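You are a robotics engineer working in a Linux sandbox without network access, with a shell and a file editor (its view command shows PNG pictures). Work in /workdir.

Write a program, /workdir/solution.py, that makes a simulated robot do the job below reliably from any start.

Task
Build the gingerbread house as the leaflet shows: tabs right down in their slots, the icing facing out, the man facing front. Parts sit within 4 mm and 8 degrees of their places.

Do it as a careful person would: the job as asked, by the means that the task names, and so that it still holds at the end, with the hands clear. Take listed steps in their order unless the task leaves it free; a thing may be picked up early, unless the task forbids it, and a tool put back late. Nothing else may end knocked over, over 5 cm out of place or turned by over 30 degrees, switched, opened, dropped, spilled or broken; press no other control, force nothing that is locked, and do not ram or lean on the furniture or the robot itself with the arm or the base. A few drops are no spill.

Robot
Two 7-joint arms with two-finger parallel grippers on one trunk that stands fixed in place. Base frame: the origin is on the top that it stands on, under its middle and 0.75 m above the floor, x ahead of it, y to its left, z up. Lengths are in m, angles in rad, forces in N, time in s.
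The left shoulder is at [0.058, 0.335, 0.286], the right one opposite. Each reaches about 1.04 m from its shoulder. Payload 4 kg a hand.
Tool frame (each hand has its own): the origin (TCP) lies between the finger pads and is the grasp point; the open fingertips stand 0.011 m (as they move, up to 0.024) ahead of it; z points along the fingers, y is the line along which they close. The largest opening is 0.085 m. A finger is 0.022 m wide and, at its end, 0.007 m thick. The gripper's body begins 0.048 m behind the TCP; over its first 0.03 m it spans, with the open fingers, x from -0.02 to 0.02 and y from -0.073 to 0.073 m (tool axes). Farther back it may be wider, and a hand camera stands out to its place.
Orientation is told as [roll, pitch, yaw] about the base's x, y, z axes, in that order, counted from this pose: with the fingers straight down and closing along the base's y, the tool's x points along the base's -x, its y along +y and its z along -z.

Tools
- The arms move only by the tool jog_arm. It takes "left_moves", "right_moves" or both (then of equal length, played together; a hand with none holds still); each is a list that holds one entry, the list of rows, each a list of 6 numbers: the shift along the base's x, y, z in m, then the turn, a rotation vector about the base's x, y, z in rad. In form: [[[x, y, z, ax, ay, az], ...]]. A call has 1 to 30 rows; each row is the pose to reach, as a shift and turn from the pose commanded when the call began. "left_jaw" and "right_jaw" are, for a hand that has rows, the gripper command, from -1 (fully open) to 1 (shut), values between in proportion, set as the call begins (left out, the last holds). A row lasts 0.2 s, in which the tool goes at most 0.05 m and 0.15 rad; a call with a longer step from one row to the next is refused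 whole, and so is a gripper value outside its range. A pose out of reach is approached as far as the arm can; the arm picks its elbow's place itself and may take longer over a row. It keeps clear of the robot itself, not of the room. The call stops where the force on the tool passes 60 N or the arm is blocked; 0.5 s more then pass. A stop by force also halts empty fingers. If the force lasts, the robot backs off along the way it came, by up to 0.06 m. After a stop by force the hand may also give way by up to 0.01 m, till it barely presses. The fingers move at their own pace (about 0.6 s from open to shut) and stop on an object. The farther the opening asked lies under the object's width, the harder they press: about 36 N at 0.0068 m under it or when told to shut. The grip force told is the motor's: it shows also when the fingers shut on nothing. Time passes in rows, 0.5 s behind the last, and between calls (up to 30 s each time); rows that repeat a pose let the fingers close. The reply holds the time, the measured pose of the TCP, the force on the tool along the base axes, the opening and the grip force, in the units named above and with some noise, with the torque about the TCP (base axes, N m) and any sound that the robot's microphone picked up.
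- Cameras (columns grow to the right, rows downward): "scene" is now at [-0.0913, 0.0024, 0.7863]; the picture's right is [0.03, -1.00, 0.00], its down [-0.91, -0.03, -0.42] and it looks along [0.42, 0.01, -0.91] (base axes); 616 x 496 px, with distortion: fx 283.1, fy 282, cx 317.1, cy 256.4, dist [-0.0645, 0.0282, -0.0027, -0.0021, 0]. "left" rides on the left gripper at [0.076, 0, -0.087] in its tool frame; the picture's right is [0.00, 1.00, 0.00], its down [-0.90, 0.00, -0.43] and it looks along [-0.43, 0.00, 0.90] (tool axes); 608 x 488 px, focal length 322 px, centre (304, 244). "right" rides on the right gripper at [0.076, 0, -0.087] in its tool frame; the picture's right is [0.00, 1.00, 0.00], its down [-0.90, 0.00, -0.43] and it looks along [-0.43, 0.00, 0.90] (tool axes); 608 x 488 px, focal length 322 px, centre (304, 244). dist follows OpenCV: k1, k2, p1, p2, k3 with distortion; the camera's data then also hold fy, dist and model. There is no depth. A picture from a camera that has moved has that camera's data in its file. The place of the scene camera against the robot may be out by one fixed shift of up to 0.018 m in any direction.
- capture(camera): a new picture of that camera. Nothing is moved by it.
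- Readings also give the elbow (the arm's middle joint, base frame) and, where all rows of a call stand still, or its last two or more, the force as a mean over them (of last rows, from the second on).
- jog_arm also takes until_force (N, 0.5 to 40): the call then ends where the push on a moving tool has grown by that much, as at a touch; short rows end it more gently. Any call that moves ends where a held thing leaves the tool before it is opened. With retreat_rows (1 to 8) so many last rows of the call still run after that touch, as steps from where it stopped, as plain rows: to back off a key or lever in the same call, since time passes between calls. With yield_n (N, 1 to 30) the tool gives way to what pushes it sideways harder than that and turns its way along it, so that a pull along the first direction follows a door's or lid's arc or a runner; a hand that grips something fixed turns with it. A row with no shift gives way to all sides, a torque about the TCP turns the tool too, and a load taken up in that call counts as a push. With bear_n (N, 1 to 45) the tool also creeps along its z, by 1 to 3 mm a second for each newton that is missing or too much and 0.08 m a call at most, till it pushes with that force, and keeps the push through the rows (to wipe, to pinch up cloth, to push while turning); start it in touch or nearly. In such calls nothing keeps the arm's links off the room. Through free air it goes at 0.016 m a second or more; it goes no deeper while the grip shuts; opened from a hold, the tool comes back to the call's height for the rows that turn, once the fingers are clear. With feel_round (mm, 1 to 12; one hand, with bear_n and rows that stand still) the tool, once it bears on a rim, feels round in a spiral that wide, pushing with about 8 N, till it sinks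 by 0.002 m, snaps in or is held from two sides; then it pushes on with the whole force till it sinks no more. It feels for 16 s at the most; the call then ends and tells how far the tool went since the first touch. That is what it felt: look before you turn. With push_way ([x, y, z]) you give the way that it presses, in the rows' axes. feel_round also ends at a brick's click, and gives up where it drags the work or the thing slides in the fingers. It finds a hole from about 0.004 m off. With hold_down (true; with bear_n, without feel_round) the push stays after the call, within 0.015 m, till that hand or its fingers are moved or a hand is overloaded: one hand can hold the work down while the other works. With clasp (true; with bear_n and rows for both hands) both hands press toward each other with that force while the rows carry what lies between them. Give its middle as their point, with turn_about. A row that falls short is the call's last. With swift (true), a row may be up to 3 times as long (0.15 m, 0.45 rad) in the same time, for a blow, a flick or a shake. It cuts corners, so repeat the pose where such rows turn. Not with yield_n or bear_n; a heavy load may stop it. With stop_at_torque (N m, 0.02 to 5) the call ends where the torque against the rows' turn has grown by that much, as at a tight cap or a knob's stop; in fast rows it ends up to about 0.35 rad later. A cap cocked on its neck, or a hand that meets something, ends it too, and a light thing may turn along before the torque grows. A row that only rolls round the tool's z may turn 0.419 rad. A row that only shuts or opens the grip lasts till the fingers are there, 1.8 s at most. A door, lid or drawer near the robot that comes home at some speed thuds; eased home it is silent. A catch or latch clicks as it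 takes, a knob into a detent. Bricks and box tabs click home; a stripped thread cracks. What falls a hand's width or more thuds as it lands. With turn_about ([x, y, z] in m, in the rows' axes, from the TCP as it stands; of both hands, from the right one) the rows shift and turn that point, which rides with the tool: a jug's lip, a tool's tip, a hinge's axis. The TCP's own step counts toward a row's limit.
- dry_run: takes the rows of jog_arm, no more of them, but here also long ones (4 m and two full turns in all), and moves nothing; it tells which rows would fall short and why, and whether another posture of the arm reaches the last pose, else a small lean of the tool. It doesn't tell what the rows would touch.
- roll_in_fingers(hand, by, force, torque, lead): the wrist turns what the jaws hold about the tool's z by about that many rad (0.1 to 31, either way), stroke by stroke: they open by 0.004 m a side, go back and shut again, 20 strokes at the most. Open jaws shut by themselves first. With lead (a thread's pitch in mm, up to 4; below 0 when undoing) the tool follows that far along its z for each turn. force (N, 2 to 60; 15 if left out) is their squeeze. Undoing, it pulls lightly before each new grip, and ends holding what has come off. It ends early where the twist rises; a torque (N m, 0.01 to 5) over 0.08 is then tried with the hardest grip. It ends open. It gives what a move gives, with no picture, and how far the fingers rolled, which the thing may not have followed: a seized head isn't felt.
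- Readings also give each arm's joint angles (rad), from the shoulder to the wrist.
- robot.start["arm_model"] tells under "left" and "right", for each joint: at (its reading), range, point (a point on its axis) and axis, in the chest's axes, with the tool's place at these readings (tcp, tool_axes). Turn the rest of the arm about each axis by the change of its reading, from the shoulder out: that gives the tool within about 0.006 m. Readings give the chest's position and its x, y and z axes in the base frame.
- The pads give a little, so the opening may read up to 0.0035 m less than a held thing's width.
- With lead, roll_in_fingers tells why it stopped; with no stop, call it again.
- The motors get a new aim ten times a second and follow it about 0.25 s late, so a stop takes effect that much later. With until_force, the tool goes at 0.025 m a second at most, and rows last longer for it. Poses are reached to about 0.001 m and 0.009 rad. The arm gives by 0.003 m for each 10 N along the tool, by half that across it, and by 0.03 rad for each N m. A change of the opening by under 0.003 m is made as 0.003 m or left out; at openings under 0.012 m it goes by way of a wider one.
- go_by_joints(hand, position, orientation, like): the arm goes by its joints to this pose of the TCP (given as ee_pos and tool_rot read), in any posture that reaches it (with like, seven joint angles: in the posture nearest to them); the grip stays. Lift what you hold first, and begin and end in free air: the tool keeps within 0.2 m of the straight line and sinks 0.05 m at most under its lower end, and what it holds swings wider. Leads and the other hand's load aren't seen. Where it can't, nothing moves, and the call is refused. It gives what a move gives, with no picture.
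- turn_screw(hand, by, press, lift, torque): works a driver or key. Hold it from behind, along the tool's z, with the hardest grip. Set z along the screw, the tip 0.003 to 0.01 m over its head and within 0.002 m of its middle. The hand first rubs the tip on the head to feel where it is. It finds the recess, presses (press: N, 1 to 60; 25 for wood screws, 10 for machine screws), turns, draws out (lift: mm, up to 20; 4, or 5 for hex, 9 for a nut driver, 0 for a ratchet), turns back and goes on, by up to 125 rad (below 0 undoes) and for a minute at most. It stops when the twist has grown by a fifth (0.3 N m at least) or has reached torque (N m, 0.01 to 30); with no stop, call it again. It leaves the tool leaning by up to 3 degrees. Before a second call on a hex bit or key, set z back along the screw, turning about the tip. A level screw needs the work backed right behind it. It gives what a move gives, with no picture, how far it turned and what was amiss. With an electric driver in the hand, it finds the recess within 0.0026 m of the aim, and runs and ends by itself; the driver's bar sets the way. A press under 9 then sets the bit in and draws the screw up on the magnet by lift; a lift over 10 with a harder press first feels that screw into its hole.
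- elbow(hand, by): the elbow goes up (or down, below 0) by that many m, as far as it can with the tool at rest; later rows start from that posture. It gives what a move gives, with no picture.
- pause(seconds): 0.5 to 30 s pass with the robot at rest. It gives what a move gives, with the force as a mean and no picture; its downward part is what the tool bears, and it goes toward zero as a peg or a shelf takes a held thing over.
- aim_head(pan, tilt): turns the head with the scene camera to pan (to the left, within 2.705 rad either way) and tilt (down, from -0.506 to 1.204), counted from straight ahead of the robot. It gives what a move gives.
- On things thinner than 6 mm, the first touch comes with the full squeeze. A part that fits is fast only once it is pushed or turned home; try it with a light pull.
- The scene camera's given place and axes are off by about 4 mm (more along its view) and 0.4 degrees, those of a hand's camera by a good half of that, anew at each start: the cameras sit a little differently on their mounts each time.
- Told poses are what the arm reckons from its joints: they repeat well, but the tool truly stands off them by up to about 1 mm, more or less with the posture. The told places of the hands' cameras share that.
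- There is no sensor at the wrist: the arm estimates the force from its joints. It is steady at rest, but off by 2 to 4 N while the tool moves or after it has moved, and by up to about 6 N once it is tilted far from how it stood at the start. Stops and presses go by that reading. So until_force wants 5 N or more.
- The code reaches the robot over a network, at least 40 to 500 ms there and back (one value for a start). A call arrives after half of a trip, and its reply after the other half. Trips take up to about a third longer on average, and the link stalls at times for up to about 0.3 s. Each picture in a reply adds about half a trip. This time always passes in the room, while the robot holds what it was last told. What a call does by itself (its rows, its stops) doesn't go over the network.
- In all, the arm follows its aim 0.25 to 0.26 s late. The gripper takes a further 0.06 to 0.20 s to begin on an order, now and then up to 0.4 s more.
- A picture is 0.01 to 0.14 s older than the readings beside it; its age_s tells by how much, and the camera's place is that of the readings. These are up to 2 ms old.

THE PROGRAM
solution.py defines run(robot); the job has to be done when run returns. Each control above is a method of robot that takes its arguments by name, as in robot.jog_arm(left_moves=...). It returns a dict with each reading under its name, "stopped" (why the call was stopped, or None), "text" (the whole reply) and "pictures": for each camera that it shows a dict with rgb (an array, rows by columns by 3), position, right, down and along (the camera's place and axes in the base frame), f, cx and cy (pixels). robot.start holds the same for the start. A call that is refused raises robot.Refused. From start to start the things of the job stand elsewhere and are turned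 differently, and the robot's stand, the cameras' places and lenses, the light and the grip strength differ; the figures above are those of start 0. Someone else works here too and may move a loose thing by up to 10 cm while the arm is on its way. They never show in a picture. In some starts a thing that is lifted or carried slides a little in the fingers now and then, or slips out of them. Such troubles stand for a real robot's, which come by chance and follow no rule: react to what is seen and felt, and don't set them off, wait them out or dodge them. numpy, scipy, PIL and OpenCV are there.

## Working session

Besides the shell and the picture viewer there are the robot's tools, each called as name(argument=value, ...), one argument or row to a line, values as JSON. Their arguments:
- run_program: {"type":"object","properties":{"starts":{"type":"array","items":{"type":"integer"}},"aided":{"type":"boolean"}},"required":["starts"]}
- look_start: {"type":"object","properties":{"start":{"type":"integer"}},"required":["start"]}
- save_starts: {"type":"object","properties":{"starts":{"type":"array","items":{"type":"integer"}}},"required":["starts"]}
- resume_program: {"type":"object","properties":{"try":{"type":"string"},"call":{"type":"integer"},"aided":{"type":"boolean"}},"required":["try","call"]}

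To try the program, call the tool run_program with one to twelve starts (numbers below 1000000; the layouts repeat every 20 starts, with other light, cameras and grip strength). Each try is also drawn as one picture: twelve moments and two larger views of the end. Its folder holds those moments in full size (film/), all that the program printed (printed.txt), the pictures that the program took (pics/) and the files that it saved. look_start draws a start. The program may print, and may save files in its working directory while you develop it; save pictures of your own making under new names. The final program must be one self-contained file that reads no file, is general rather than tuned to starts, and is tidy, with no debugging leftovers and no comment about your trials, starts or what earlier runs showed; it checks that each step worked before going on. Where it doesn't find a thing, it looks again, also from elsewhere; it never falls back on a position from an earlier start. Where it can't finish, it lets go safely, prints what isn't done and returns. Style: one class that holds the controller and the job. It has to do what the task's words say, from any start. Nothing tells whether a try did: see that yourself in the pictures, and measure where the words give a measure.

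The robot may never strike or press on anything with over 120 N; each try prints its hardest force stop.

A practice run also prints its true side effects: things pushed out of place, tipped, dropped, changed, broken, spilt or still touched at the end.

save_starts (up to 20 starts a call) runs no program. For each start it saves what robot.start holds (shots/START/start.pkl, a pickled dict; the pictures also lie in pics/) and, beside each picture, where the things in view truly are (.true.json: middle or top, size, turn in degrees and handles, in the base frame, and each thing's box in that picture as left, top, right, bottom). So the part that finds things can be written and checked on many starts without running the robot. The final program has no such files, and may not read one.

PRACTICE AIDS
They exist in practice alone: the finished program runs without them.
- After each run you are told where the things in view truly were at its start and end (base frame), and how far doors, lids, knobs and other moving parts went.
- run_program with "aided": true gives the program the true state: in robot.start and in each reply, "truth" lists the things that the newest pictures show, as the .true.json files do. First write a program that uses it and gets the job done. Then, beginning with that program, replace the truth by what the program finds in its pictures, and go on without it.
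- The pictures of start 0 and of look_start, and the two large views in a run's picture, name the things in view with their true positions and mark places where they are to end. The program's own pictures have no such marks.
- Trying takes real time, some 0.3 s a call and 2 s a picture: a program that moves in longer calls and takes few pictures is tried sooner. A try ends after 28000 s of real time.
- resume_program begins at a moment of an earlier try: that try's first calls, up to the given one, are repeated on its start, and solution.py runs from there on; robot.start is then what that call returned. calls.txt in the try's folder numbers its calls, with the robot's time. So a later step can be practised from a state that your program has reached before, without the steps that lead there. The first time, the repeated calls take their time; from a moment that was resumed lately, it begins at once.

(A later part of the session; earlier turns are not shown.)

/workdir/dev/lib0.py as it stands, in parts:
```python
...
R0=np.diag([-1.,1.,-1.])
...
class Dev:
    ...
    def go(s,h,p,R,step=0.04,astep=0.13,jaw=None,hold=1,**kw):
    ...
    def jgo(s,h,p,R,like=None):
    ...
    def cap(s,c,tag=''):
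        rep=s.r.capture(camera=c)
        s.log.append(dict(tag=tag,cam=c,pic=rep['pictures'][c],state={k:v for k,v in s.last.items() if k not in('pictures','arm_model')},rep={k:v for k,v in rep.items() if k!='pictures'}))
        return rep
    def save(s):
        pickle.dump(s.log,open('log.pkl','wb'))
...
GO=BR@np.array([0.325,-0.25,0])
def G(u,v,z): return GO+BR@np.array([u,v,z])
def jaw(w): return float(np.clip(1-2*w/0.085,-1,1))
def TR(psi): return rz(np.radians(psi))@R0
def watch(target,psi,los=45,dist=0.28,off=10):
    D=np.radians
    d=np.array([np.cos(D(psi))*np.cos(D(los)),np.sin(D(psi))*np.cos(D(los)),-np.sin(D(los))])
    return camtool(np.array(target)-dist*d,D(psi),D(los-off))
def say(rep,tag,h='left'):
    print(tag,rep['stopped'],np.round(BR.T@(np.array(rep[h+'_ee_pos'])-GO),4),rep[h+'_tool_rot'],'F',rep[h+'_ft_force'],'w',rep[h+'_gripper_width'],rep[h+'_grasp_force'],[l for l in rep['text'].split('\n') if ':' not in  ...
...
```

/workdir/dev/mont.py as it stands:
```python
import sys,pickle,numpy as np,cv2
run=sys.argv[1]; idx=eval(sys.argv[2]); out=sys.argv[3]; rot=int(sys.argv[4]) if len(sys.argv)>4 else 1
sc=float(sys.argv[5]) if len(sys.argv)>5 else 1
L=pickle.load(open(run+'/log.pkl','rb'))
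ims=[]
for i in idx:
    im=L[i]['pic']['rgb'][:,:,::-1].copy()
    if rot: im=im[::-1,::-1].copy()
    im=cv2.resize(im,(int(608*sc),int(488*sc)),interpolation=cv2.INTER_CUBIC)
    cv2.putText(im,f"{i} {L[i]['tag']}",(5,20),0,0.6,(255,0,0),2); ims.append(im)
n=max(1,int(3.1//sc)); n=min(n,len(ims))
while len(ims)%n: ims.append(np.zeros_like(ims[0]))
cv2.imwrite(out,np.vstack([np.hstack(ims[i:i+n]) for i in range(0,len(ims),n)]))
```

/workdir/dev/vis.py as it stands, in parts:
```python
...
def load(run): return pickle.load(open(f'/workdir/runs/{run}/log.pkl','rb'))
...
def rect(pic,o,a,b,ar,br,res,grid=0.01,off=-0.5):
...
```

```bash
cd /workdir; cat > dev/fit0.py <<'E'
import numpy as np, cv2
from types import SimpleNamespace as NS
from scipy.spatial.transform import Rotation as Rot
from scipy.ndimage import map_coordinates
MM=1e-3
def pose(t=(0,0,0),r=(0,0,0)):
    T=np.eye(4); T[:3,:3]=Rot.from_rotvec(r).as_matrix(); T[:3,3]=t; return T
def twist(x): return pose(x[:3],x[3:])
def untwist(T): return np.r_[T[:3,3],Rot.from_matrix(T[:3,:3]).as_rotvec()]
def inv(T):
    I=np.eye(4); I[:3,:3]=T[:3,:3].T; I[:3,3]=-T[:3,:3].T@T[:3,3]; return I
def app(T,P): return np.asarray(P)@T[:3,:3].T+T[:3,3]
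def unit(v): return v/np.maximum(np.linalg.norm(v,axis=-1,keepdims=True),1e-12)
def campose(pic):
    T=np.eye(4); T[:3,:3]=Rot.from_matrix(np.array([pic['right'],pic['down'],pic['along']]).T).as_matrix(); T[:3,3]=pic['position']; return T
def pix(pic,Pc):
    x=Pc[...,0]/Pc[...,2]; y=Pc[...,1]/Pc[...,2]
    return np.stack([pic['cx']-.5+pic['f']*x,pic['cy']-.5+pic['f']*y],-1)
def sample(img,uv):
    s=uv.shape[:-1]; uv=uv.reshape(-1,2)
    return np.stack([map_coordinates(img[...,c],[uv[:,1],uv[:,0]],order=1,mode='nearest') for c in range(3)],-1).reshape(*s,3)
def line_samples(pts,closed,step=2.,trim=1.):
    pts=np.array(pts,float); P=[];T=[];I=[]
    for i in range(len(pts)-(0 if closed else 1)):
        a,b=pts[i],pts[(i+1)%len(pts)]; l=np.linalg.norm(b-a); t=min(trim,l/2)
        n=max(1,int((l-2*t)/step)+1)
        s=(t+(l-2*t)*(np.arange(n)+.5)/n)/l
        P.append(a+s[:,None]*(b-a));T.append(np.tile((b-a)/l,(n,1)));I+= [i]*n
    return np.vstack(P),np.vstack(T),np.array(I)
def rect_(cx,cy,w,h): return [(cx-w/2,cy-h/2),(cx+w/2,cy-h/2),(cx+w/2,cy+h/2),(cx-w/2,cy+h/2)]
def circ(cx,cy,r,n=16): return [(cx+r*np.cos(a),cy+r*np.sin(a)) for a in np.arange(n)*2*np.pi/n]
SL=[(0,72,61,8.2),(0,-28,61,8.2),(51,22,8.2,51),(-51,22,8.2,51),(92,-68,19,8.2),(-92,-68,19,8.2),(-36,-78,19,8.2)]
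HO=[(103.5,30,2.5),(-103.5,30,2.5)]
DO=[(12,-46,7.5),(16,-63,7.5),(12,-80,7.5)]
def ground_feats():
    F=[]
    def add(P,T,I,z,ch,r,name,sg=1):
        n=len(P); P=np.c_[P,np.full(n,z)]*MM; T=np.c_[T,np.zeros(n)]; N=sg*np.c_[T[:,1],-T[:,0],np.zeros(n)]
        F.append((P,T,N,np.tile(ch,(n,1)),np.full(n,r*MM),[f'{name}.{i}' for i in I]))
    for k,s in enumerate(SL): add(*line_samples(rect_(*s),1,trim=1.5),24,[1,0,-1],0,f'slot{k}')
    for k,s in enumerate(HO): add(*line_samples(circ(*s,8),1),24,[1,0,-1],0,f'hole{k}')
    for k,s in enumerate(DO): add(*line_samples(circ(*s),1),25,[0,-.3,-1],0,f'dot{k}')
    for sg in (1,-1): add(*line_samples(rect_(0,0,240,190),1,5,15),24.5,[0,-.3,-1],1.5,f'ice{sg}',sg)
    return NS(**dict(zip(['P','T','N','ch','r','name'],[np.concatenate([f[i] for f in F]) for i in range(6)])))
def measure(pic,img,C,F,reach):
    P=app(C,F.P);T=F.T@C[:3,:3].T;N=F.N@C[:3,:3].T
    n3=unit(np.cross(T,P)); n3*=np.sign((n3*N).sum(1))[:,None]
    P=P+F.r[:,None]*n3
    uv=pix(pic,P); n2=unit(n3[:,:2]); t2=np.c_[-n2[:,1],n2[:,0]]
    ok=(P[:,2]>0.03)&(uv[:,0]>6)&(uv[:,0]<601)&(uv[:,1]>6)&(uv[:,1]<481)
    s=np.arange(-reach-2,reach+2.01,.5)
    prof=sum(sample(img,uv[:,None]+s[None,:,None]*n2[:,None]+k*t2[:,None]) for k in (-1,0,1))/3
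    f=(prof*F.ch[:,None]).sum(-1)
    g=f[:,2:]-f[:,:-2]; s1=s[1:-1]
    gi=g[:,2:-2]; si=s1[2:-2]
    peak=(gi>=g[:,1:-3])&(gi>g[:,3:-1])&(gi>6)
    sc=np.where(peak,gi*np.exp(-.5*(si/reach)**2),0); j=sc.argmax(1); i=np.arange(len(j))
    ok&=sc[i,j]>0
    a,b,c=g[i,j],g[i,j+2],g[i,j+4]
    d=si[j]+np.clip((a-c)/(2*np.minimum(a-2*b+c,-1e-6)),-1,1)
    return ok,P,uv,n2,d
def jac_cam(pic,P,n2):
    g=np.c_[n2[:,0],n2[:,1],-(n2*P[:,:2]).sum(1)/P[:,2]]*pic['f']/P[:,2:]
    return g
def jac(g,P,Tcf):
    gf=g@Tcf[:3,:3]; Pf=app(inv(Tcf),P)
    return np.c_[gf,np.cross(Pf,gf)]
E
cat > dev/cal0.py <<'E'
import sys; sys.path.insert(0,'/workdir/dev')
from vis import *
from fit0 import *
MOUNT=np.eye(4); al=unit(np.array([-.43,0,.9028])); MOUNT[:3,:3]=np.array([[0,1,0],np.cross(al,[0,1,0]),al]).T; MOUNT[:3,3]=[.0757,0,-.0874]
def toolpose(st,h):
    T=np.eye(4);T[:3,:3]=Rot.from_euler('xyz',st[h+'_tool_rot']).as_matrix()@R0;T[:3,3]=st[h+'_ee_pos'];return T
def bundle(L,usetool=False,gam=1,F=None,sp=.5e-3,sr=1e-3,fixG=True):
    F=F or ground_feats(); GT=pose(GO,[0,0,np.pi/4])
    n=len(L); x=np.zeros((n+2,6)); sig=np.array([[3e-3]*3+[.006]*3]+[[1e-5 if fixG else .01]*2+[1e-5]*3+[1e-5 if fixG else .1]]+[[sp]*3+[sr]*3]*n)
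    imgs=[255*(l['pic']['rgb'].astype(np.float32)/255)**gam for l in L]
    for it,reach in enumerate([7,6,5,4,3,2,2,2]):
        H=np.diag(1/sig.ravel()**2); b=-x.ravel()/sig.ravel()**2; out=[];cams=[]
        for k,l in enumerate(L):
            told=toolpose(l['state'],l['cam'])@MOUNT if usetool else campose(l['pic'])
            tool=told@inv(MOUNT)@twist(x[k+2]); Tc=tool@twist(x[0])@MOUNT; Tg=GT@twist(x[1]); cams.append(Tc)
            ok,P,uv,n2,d=measure(l['pic'],imgs[k],inv(Tc)@Tg,F,reach)
            dark=cv2.erode((cv2.morphologyEx((l['pic']['rgb'].max(2)<70).astype(np.uint8),cv2.MORPH_OPEN,np.ones((25,25)))==0).astype(np.uint8),np.ones((21,21)))
            ok[ok]&=dark[uv[ok,1].astype(int),uv[ok,0].astype(int)]>0
            g=jac_cam(l['pic'],P,n2)
            J=np.zeros((len(P),x.size)); J[:,:6]=-jac(g,P,inv(MOUNT)); J[:,6:12]=jac(g,P,inv(Tc)@Tg); J[:,6*k+12:6*k+18]=J[:,:6]
            w=ok/(1+(d/(reach*.3))**2)**2/1.0**2
            H+=J.T@(w[:,None]*J); b+=J.T@(w*d)
            sc=np.abs((g*(F.N@(inv(Tc)@Tg)[:3,:3].T)).sum(1))
            out.append((ok,d,d/sc*1000))
        x+=np.linalg.solve(H,b).reshape(-1,6)
    return x,out,cams,F
if __name__=='__main__':
    np.set_printoptions(precision=2,suppress=True,linewidth=200)
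    L=load('005_start8')
    for usetool,gam in ((0,1),(1,1),(0,2.2)):
        x,out,cams,F=bundle(L,usetool,gam)
        print('mount',x[0]*1000,'view rms',np.sqrt((x[2:]**2).mean(0))*1000,'res',np.median(np.concatenate([np.abs(d[ok]) for ok,d,_ in out])))
        if not usetool:
          for nm in dict.fromkeys(n.split('.')[0] for n in F.name):
            o=[]
            for e in dict.fromkeys(n for n in F.name if n.startswith(nm+'.')):
                v=np.concatenate([m[ok&(F.name==e)] for ok,d,m in out]); o.append(np.median(v))
            print(nm,np.array(o))
E
python3 dev/cal0.py
```

```text
mount [ 1.17 -1.06  0.59  1.92 -2.67 -0.93] view rms [0.49 0.38 0.23 0.39 0.38 0.24] res 0.2636565139938045
slot0 [-0.   -0.46  0.02 -0.43]
slot1 [ 0.03 -0.34  0.26 -0.26]
slot2 [-0.5   0.03 -0.38  0.13]
slot3 [-0.54  0.02 -0.5   0.05]
slot4 [-0.17 -0.54  0.34 -0.26]
slot5 [-0.22 -0.53  0.06 -0.56]
slot6 [-0.17 -0.62  0.03 -0.46]
hole0 [-0.63 -0.38 -0.11  0.1  -0.07 -0.53 -0.75 -0.77]
hole1 [ 0.1  -0.11 -0.32 -0.6  -0.74 -0.69 -0.38 -0.16]
dot0 [-0.2  -0.15 -0.26 -0.33 -0.32 -0.18 -0.16 -0.25 -0.22 -0.16 -0.13 -0.3  -0.28 -0.26 -0.19 -0.25]
dot1 [-0.2  -0.2  -0.18 -0.28 -0.19 -0.11 -0.11 -0.19 -0.19 -0.23 -0.24 -0.35 -0.33 -0.26 -0.29 -0.22]
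dot2 [-0.14 -0.09 -0.12 -0.23 -0.18 -0.13 -0.12 -0.22 -0.23 -0.29 -0.3  -0.41 -0.37 -0.32 -0.27 -0.24]
ice1 [0.13 0.07 0.12 0.08]
ice-1 [-0.32  0.07  0.11  0.12]
mount [ 1.11 -0.45  0.54  1.86 -2.27 -2.7 ] view rms [0.15 0.15 0.15 0.26 0.23 0.28] res 0.2693677962562801
mount [ 1.26 -0.8   0.61  3.31 -2.63 -0.79] view rms [0.57 0.39 0.2  0.33 0.37 0.21] res 0.3651873252446579
slot0 [ 0.18 -0.13  0.45  0.02]
slot1 [ 0.33 -0.17  0.39  0.05]
slot2 [-0.15  0.24 -0.03  0.37]
slot3 [-0.08  0.18 -0.04  0.42]
slot4 [ 0.32 -0.06  0.25 -0.08]
slot5 [ 0.25 -0.24  0.24 -0.07]
slot6 [ 0.34 -0.27  0.21  0.04]
hole0 [-0.2   0.06  0.45  0.56  0.5   0.19 -0.2  -0.39]
hole1 [ 0.62  0.36  0.13 -0.15 -0.14 -0.01  0.3   0.61]
dot0 [-0.55 -0.57 -0.52 -0.64 -0.64 -0.6  -0.48 -0.58 -0.42 -0.41 -0.47 -0.51 -0.49 -0.51 -0.49 -0.55]
dot1 [-0.57 -0.54 -0.47 -0.6  -0.55 -0.46 -0.45 -0.58 -0.45 -0.47 -0.54 -0.6  -0.54 -0.48 -0.53 -0.65]
dot2 [-0.47 -0.45 -0.54 -0.57 -0.54 -0.5  -0.47 -0.54 -0.59 -0.51 -0.52 -0.57 -0.53 -0.49 -0.49 -0.59]
ice1 [-0.05 -0.19 -0.2  -0.22]
ice-1 [-0.61 -0.14 -0.16 -0.2 ]
```

```bash
cd /workdir
cat dev/lib0.py > solution.py; cat >> solution.py <<'E'
def run(robot):
    d=Dev(robot); D=np.radians
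    p,R=d.cmd['right']
    d.go('right',p+[0,0,0.06],R)
    d.jgo('right',G(-0.05,-0.25,0.3),TR(135),like=[-0.5,0.5,0,1.5,0,1.2,-1.3])
    d.go('left',G(0.3,0.05,0.33),TR(45))
    for psi,los,dist in ((135,50,.25),(135,75,.22),(180,65,.25),(225,70,.22),(90,60,.25)):
        d.go('right',*watch(G(0,0,0.024),psi,los,dist)); d.cap('right','calib')
    d.go('right',G(-0.05,-0.2,0.25),TR(135))
    def show(name,src,psi0,zg,w,zc,dist,psis):
        d.go('left',G(*src,0.27),TR(psi0),jaw=jaw(0.03))
        d.go('left',G(*src,zg),TR(psi0),step=0.025)
        say(d.go('left',G(*src,zg),TR(psi0),jaw=jaw(w/1000),hold=5),name+' grip')
        d.go('left',G(*src,zg+0.02),TR(psi0),step=0.007)
        d.go('left',G(*src,0.27),TR(psi0))
        d.go('right',*watch(G(0,0.02,0.27-zg+zc),135,8,dist,6))
        for psi in psis:
            d.go('left',G(0,0.02,0.27),TR(psi)); d.cap('right',f'{name} {psi} {zg}')
        d.go('left',G(0,0.02,0.27),TR(psi0))
        d.go('left',G(*src,0.27),TR(psi0))
        d.go('left',G(*src,zg+0.02),TR(psi0),hold=3)
        r=d.go('left',G(*src,zg+0.001),TR(psi0),step=0.004,hold=3); say(r,'back')
        o=[]
        for dz in (0,-1,-2,-3,-4):
            r=d.go('left',G(*src,zg+dz/1000),TR(psi0),hold=3); o.append((round(r['left_ee_pos'][2]-zg,4),r['left_ft_force'][2]))
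            if r['left_ft_force'][2]>7: break
        print(o)
        d.go('left',G(*src,zg),TR(psi0),hold=2)
        d.go('left',G(*src,zg),TR(psi0),jaw=jaw(0.02),hold=3)
        d.go('left',G(*src,0.27),TR(psi0))
    show('window',(-0.24,0.09),45,0.134,7,0.07,0.19,(45,135,225))
    show('door',(-0.24,-0.035),45,0.134,6.5,0.07,0.19,(45,135,225))
    show('wall',(0.23,-0.015),45,0.087,7,0.04,0.16,(45,135,225))
    show('fir',(0.28,-0.14),45,0.097,6.5,0.05,0.16,(45,135,225))
    show('lolli',(0.195,-0.14),45,0.090,8.5,0.045,0.16,(45,135,225))
    show('man',(-0.195,-0.15),45,0.095,9,0.045,0.16,(45,135,225))
    show('roof',(0.365,0.025),135,0.098,7,0.045,0.19,(45,135,225))
    d.save()
E
```

```text
(no output)
```

run_program(
  starts=[8],
)

```text
start 8: the program crashed; ended at 1050 s after 1118 calls; force stops 0; side effects: gh wall0 broken; picture: runs/007_start8/film.png
truly, at the start (base frame, m): door gable middle [0.263, -0.143, 0.076], turned 45.0 degrees; window gable middle [0.173, -0.053, 0.076], turned 45.0 degrees; gingerbread wall middle [0.581, 0.204, 0.043], turned 45.0 degrees; gingerbread wall middle [0.507, 0.278, 0.043], turned 45.0 degrees; gingerbread fir middle [0.315, -0.251, 0.054], turned 45.0 degrees; gingerbread fir middle [0.704, 0.152, 0.054], turned 45.0 degrees; gingerbread man middle [0.376, -0.192, 0.05], turned 45.0 degrees; gingerbread roof middle [0.121, -0.197, 0.05], turned 135.0 degrees; gingerbread roof middle [0.646, 0.328, 0.05], turned -45.0 degrees; candy stick middle [0.524, -0.057, 0.02], turned 45.0 degrees; lollipop middle [0.643, 0.092, 0.049], turned 45.0 degrees; lollipop middle [0.76, 0.209, 0.049], turned 45.0 degrees; gingerbread leaflet middle [0.23, 0.237, 0.133], turned 45.0 degrees;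 gingerbread ground middle [0.407, 0.053, 0.019], turned 45.0 degrees; gingerbread work board middle [0.435, 0.032, 0.013], turned 45.0 degrees
truly, at the end (base frame, m): door gable middle [0.263, -0.144, 0.076], turned 45.0 degrees; window gable middle [0.173, -0.053, 0.076], turned 45.0 degrees; gingerbread wall middle [0.582, 0.204, 0.05], turned 44.0 degrees; gingerbread wall middle [0.507, 0.278, 0.043], turned 45.0 degrees; gingerbread fir middle [0.315, -0.251, 0.054], turned 45.0 degrees; gingerbread fir middle [0.706, 0.215, 0.016], turned 32.0 degrees; gingerbread man middle [0.376, -0.192, 0.05], turned 45.0 degrees; gingerbread roof middle [0.121, -0.197, 0.05], turned 135.0 degrees; gingerbread roof middle [0.646, 0.328, 0.05], turned -45.0 degrees; candy stick middle [0.524, -0.057, 0.02], turned 45.0 degrees; lollipop middle [0.646, 0.089, 0.049], turned 45.0 degrees; lollipop middle [0.76, 0.209, 0.049], turned 45.0 degrees; gingerbread work board middle [0.435, 0.032, 0.013], turned 45.0 degrees; gingerbread ground middle [0.407, 0.053, 0.019], turned 45.0 degrees; gingerbread leaflet middle [0.23, 0.237, 0.133], turned 45.0 degrees
truly, parts that move: spinner lid turns from 0 (shut) to 100 (open) degrees: -0 at the start, -0 to -0 on the way, -0 at the end; coffee mill crank turns from 0 (shut) to 360 (open) degrees: -0 at the start, -0 to -0 on the way, -0 at the end
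3, in run
    show('man',(-0.195,-0.15),45,0.095,9,0.045,0.16,(45,135,225))
    ~~~~^^^^^^^^^^^^^^^^^^^^^^^^^^^^^^^^^^^^^^^^^^^^^^^^^^^^^^^^^
  File "solution.py", line 81, in show
    d.go('left',G(*src,zg+0.02),TR(psi0),step=0.007)
    ~~~~^^^^^^^^^^^^^^^^^^^^^^^^^^^^^^^^^^^^^^^^^^^^
  File "solution.py", line 21, in go
    return s.go(h,p,R,step,astep,jaw,hold,**kw)
           ~~~~^^^^^^^^^^^^^^^^^^^^^^^^^^^^^^^^
  File "solution.py", line 21, in go
    return s.go(h,p,R,step,astep,jaw,hold,**kw)
           ~~~~^^^^^^^^^^^^^^^^^^^^^^^^^^^^^^^^
  File "solution.py", line 21, in go
    return s.go(h,p,R,step,astep,jaw,hold,**kw)
           ~~~~^^^^^^^^^^^^^^^^^^^^^^^^^^^^^^^^
  [Previous line repeated 982 more times]
  File "solution.py", line 20, in go
    s.go(h,(p+p0)/2,Rot.from_rotvec(rv/2).as_matrix()@Ra,step,astep,jaw,0,**kw)
    ~~~~^^^^^^^^^^^^^^^^^^^^^^^^^^^^^^^^^^^^^^^^^^^^^^^^^^^^^^^^^^^^^^^^^^^^^^^
  File "solution.py", line 25, in go
    rep=s.note(s.r.jog_arm(**a,**kw))
               ~~~~~~~~~~~^^^^^^^^^^
    ~~~~~~~~~^^^^^^^^^^^^^^^^^^^^^^^^^^^^^^^^^^^^^^^^^^^^^^^^^^^^^^^^^^^^^^^^^^^^^^^^^^^^^^^^^^^^
    for chunk in iterable:
                 ^^^^^^^^
    yield from _iterencode_dict(o, _current_indent_level)
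    yield from chunks
    yield from chunks
    yield from chunks
    yield from chunks
    yield buf + _floatstr(value)
                ~~~~~~~~~^^^^^^^
RecursionError: maximum recursion depth exceeded
```

```bash
cd /workdir; grep -vE "^(left_|right_|chest|head|left joints|right joints|t:|SHORT)" runs/007_start8/printed.txt | cut -c1-330 | head -42; ls runs/007_start8/pics | grep png | tr '\n' ' '
```

```text
window grip None [-0.24    0.0905  0.1339] [0.002, -0.002, 0.787] F [0.9, 0.5, -0.2] w 0.0076 4.4 []
back None [-0.2398  0.0894  0.1351] [-0.002, -0.002, 0.787] F [0.1, 0.2, -1.1] w 0.0076 3.7 []
[(-0.0002, -0.4), (-0.0002, 2.7), (-0.0003, 4.7), (-0.0004, 4.6), (-0.0017, 5.0)]
door grip None [-0.2394 -0.0349  0.1337] [-0.002, -0.002, 0.787] F [0.5, -1.1, -0.1] w 0.0059 24.3 []
back None [-0.2394 -0.0352  0.1354] [-0.002, 0.0, 0.787] F [1.2, 0.0, -0.7] w 0.0059 24.8 []
[(0.0002, -0.7), (-0.0001, 1.4), (-0.0001, 3.9), (-0.0001, 6.2), (0.0, 7.3)]
stops so far: 1
stopped in row 12 (right hand): the arm was blocked (hand on the other arm); the commanded pose is now the measured one
wall grip None [ 0.2273 -0.0159  0.0862] [-0.002, -0.005, 0.787] F [-0.4, 0.1, -0.5] w 0.0073 23.9 ['stops so far: 1']
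stops so far: 1
stops so far: 2
stopped in row 26 (left hand): the arm was blocked; the commanded pose is now the measured one
stops so far: 3
stopped in row 5 (right hand): the arm was blocked (hand on the other arm); the commanded pose is now the measured one
stops so far: 4
stopped in row 6 (right hand): the arm was blocked; the commanded pose is now the measured one
stops so far: 4
back None [ 0.2321 -0.0163  0.0925] [-0.007, -0.009, 0.789] F [2.4, 1.7, 7.2] w 0.0059 12.6 ['stops so far: 4']
stops so far: 4
[(0.0041, 10.6)]
stops so far: 4
fir grip None [ 0.2799 -0.1398  0.0963] [0.001, 0.0, 0.78] F [0.4, 0.0, -0.5] w 0.0076 5.9 ['stops so far: 4']
stops so far: 4
back None [ 0.2796 -0.1403  0.0974] [0.0, 0.001, 0.782] F [0.2, 0.8, -0.4] w 0.0076 6.1 ['stops so far: 4']
[(-0.0007, -0.7), (-0.0017, 0.0), (-0.0021, 0.7), (-0.0021, 2.2), (-0.0021, 3.3)]
lolli grip None [ 0.1949 -0.1401  0.0893] [0.0, 0.002, 0.782] F [1.4, -0.4, -0.4] w 0.0089 18.6 ['stops so far: 4']
stops so far: 5
stopped in row 6 (left hand): the arm was blocked (hand on the other arm); the commanded pose is now the measured one
stops so far: 5
stops so far: 6
stopped in row 8 (right hand): the arm was blocked (hand on the other arm); the commanded pose is now the measured one
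stops so far: 6
stops so far: 6
stops so far: 6
stops so far: 6
back None [ 0.1955 -0.1404  0.0914] [0.009, 0.002, 0.782] F [1.6, -0.1, 0.6] w 0.0089 17.4 ['stops so far: 6']
[(0.0002, -0.6), (-0.0007, -1.1), (-0.0007, 1.5), (-0.0007, 2.9), (-0.0007, 4.5)]
left hand out of reach, approached as far as the arm can: row 4 (row 4: the arm would meet the other arm; short by 0.03 m and 0.0 rad)
stops so far: 6
left hand out of reach, approached as far as the arm can: row 1 (row 1: the arm would meet the other arm; short by 0.025 m and 0.0 rad)
stops so far: 6
left hand out of reach, approached as far as the arm can: row 1 (row 1: the arm would meet the other arm; short by 0.036 m and 0.0 rad)
000_left.png 000_right.png 000_scene.png 006_right.png 009_right.png 011_right.png 013_right.png 016_right.png 028_right.png 030_right.png 033_right.png 059_right.png 061_right.png 064_right.png 089_right.png 092_right.png 094_right.png 114_right.png 116_right.png 119_right.png 142_right.png 144_right.png 147_right.png 
```

View /workdir/runs/007_start8/film.png

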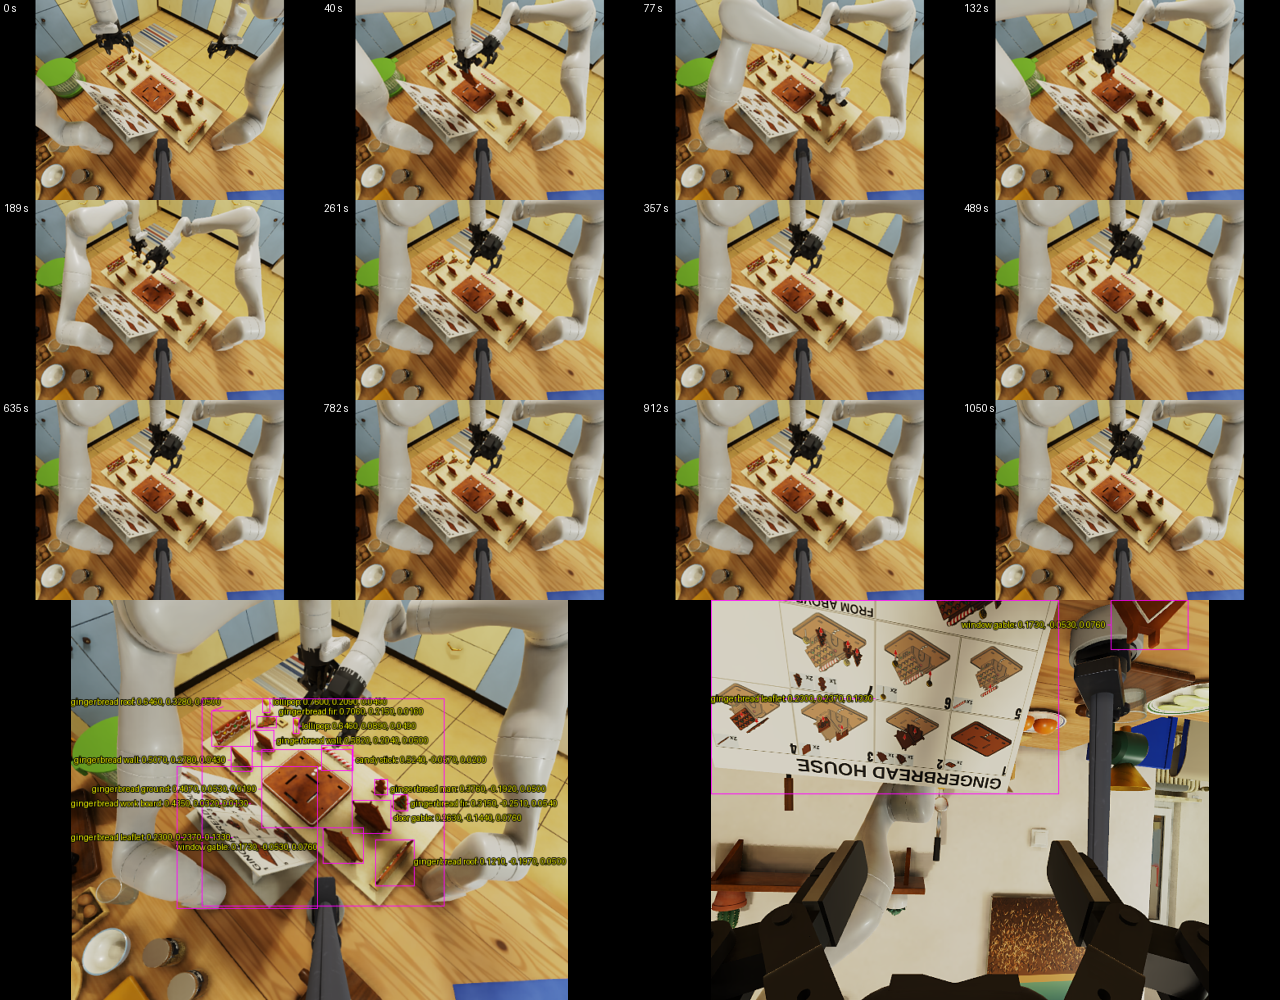

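```bash
cd /workdir
python3 - <<'E'
import glob,json,pickle,cv2,numpy as np
f=sorted(glob.glob('runs/007_start8/pics/*right.png'))[1:]
tags=['calib']*5+[f'{n} {p}' for n in ('window','door','wall','fir','lolli') for p in (45,135,225)]
L=[]
for x,t in zip(f,tags):
    p=json.load(open(x[:-3]+'json')); p={k:np.array(v) if isinstance(v,list) else v for k,v in p.items()}; p['rgb']=cv2.imread(x)[:,:,::-1].copy()
    L.append(dict(tag=t,cam='right',pic=p))
pickle.dump(L,open('runs/007_start8/log.pkl','wb'))
E
python3 dev/mont.py runs/007_start8 "[5,6,7,8,9,11,12,13,14,15,17,18]" m0.png
```

```text
(no output)
```

View /workdir/m0.png

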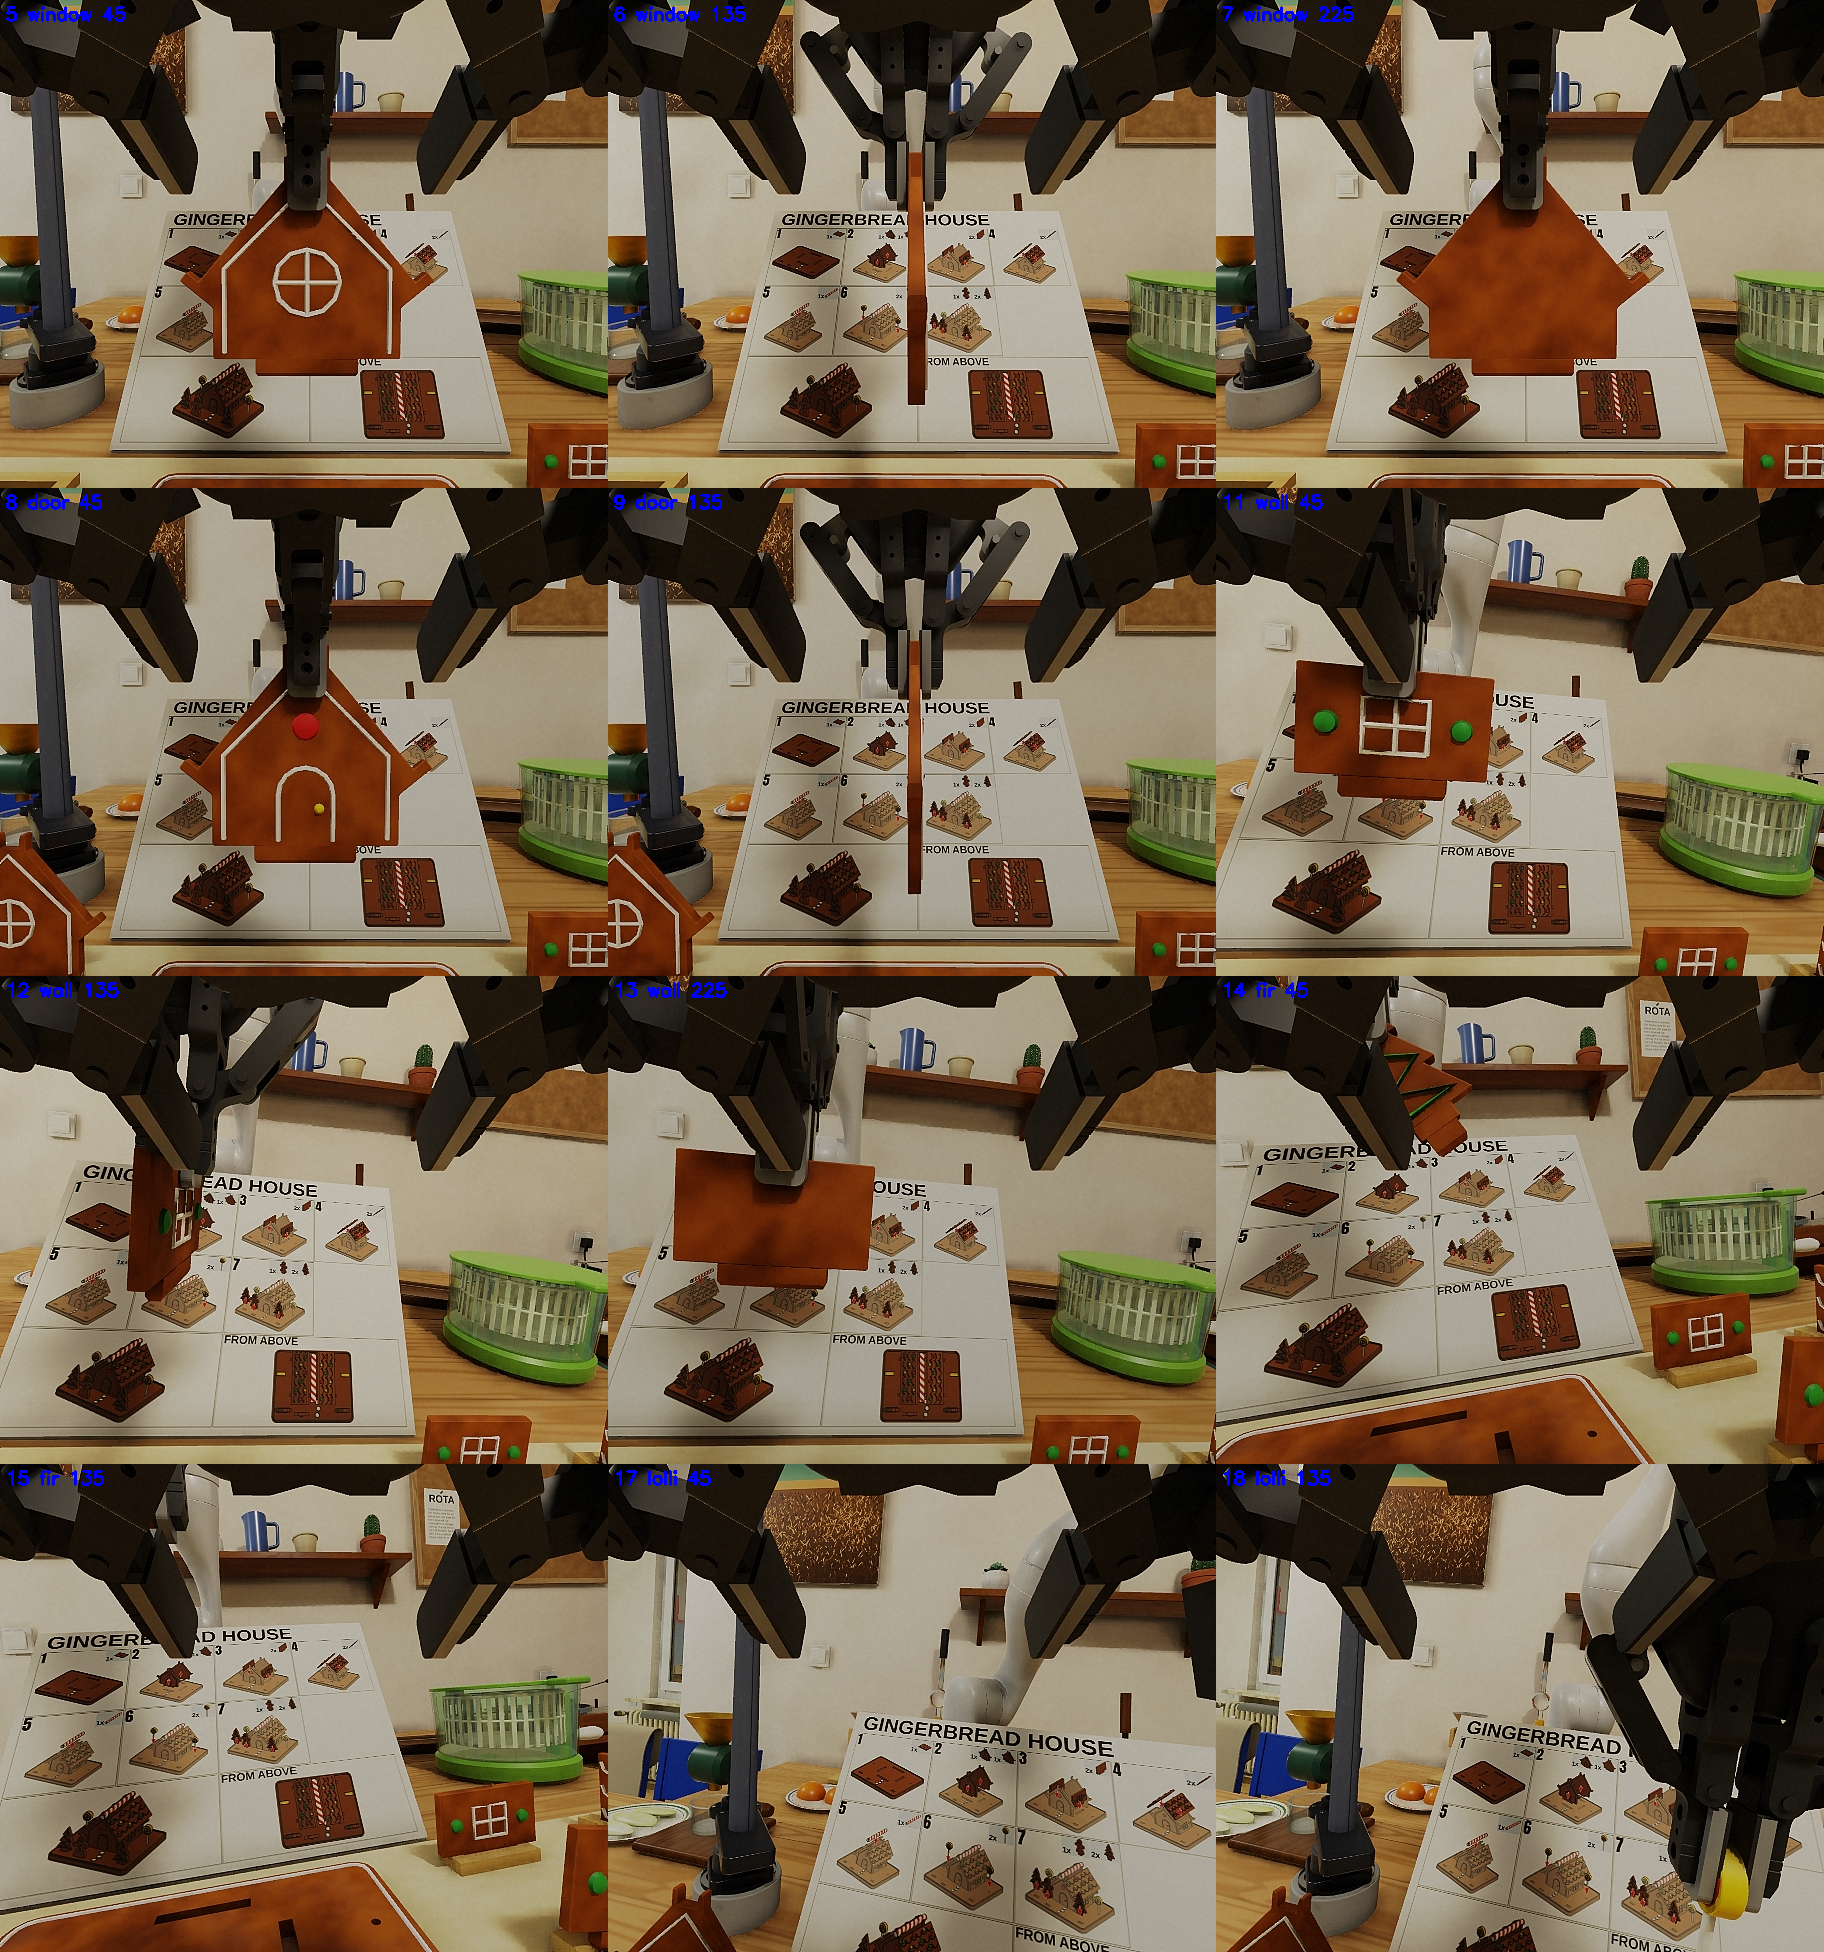

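```bash
cd /workdir; cat >> dev/vis.py <<'E'
def withcam(pic,T):
    return dict(pic,position=T[:3,3],right=T[:3,0],down=T[:3,1],along=T[:3,2])
E
python3 - <<'E'
import sys; sys.path.insert(0,'dev')
from cal0 import *
np.set_printoptions(precision=2,suppress=True,linewidth=200)
L=load('007_start8')
x,out,cams,F=bundle(L[:5])
print(x*1000)
def pc(i): return withcam(L[i]['pic'],campose(L[i]['pic'])@inv(MOUNT)@twist(x[0])@MOUNT)
z0=0.27-0.134+0.0124
g=lambda im:(255*(im/255.)**0.7).astype(np.uint8)
cv2.imwrite('m1.png',g(np.hstack([rect(pc(5),G(0,0.017,z0),U,Z,(-.085,.085),(-.01,0.19),0.0002),rect(pc(6),G(0,0.02,0.27),U,Z,(-.08,.08),(-.1,0.1),0.0002)])))
im=L[6]['pic']['rgb'][::-1,::-1,::-1]
cv2.imwrite('m2.png',g(np.hstack([cv2.resize(L[i]['pic']['rgb'][::-1,::-1,::-1][y:y+110,x0:x0+80],None,fx=7,fy=7,interpolation=cv2.INTER_CUBIC) for i,y,x0 in ((6,120,268),(9,120,268),(6,310,268))])))
E
```

```text
[[ 1.15  1.4   0.55 -0.81 -0.69  0.14]
 [ 0.    0.    0.   -0.    0.    0.  ]
 [ 0.55 -0.1  -0.24  0.06  0.45  0.25]
 [ 0.06  0.15  0.02 -0.24 -0.14 -0.23]
 [-0.41  0.27  0.28 -0.15 -0.41 -0.09]
 [-0.59  0.2  -0.14 -0.11 -0.11  0.15]
 [ 0.43 -0.48  0.09  0.41  0.19 -0.07]]
```

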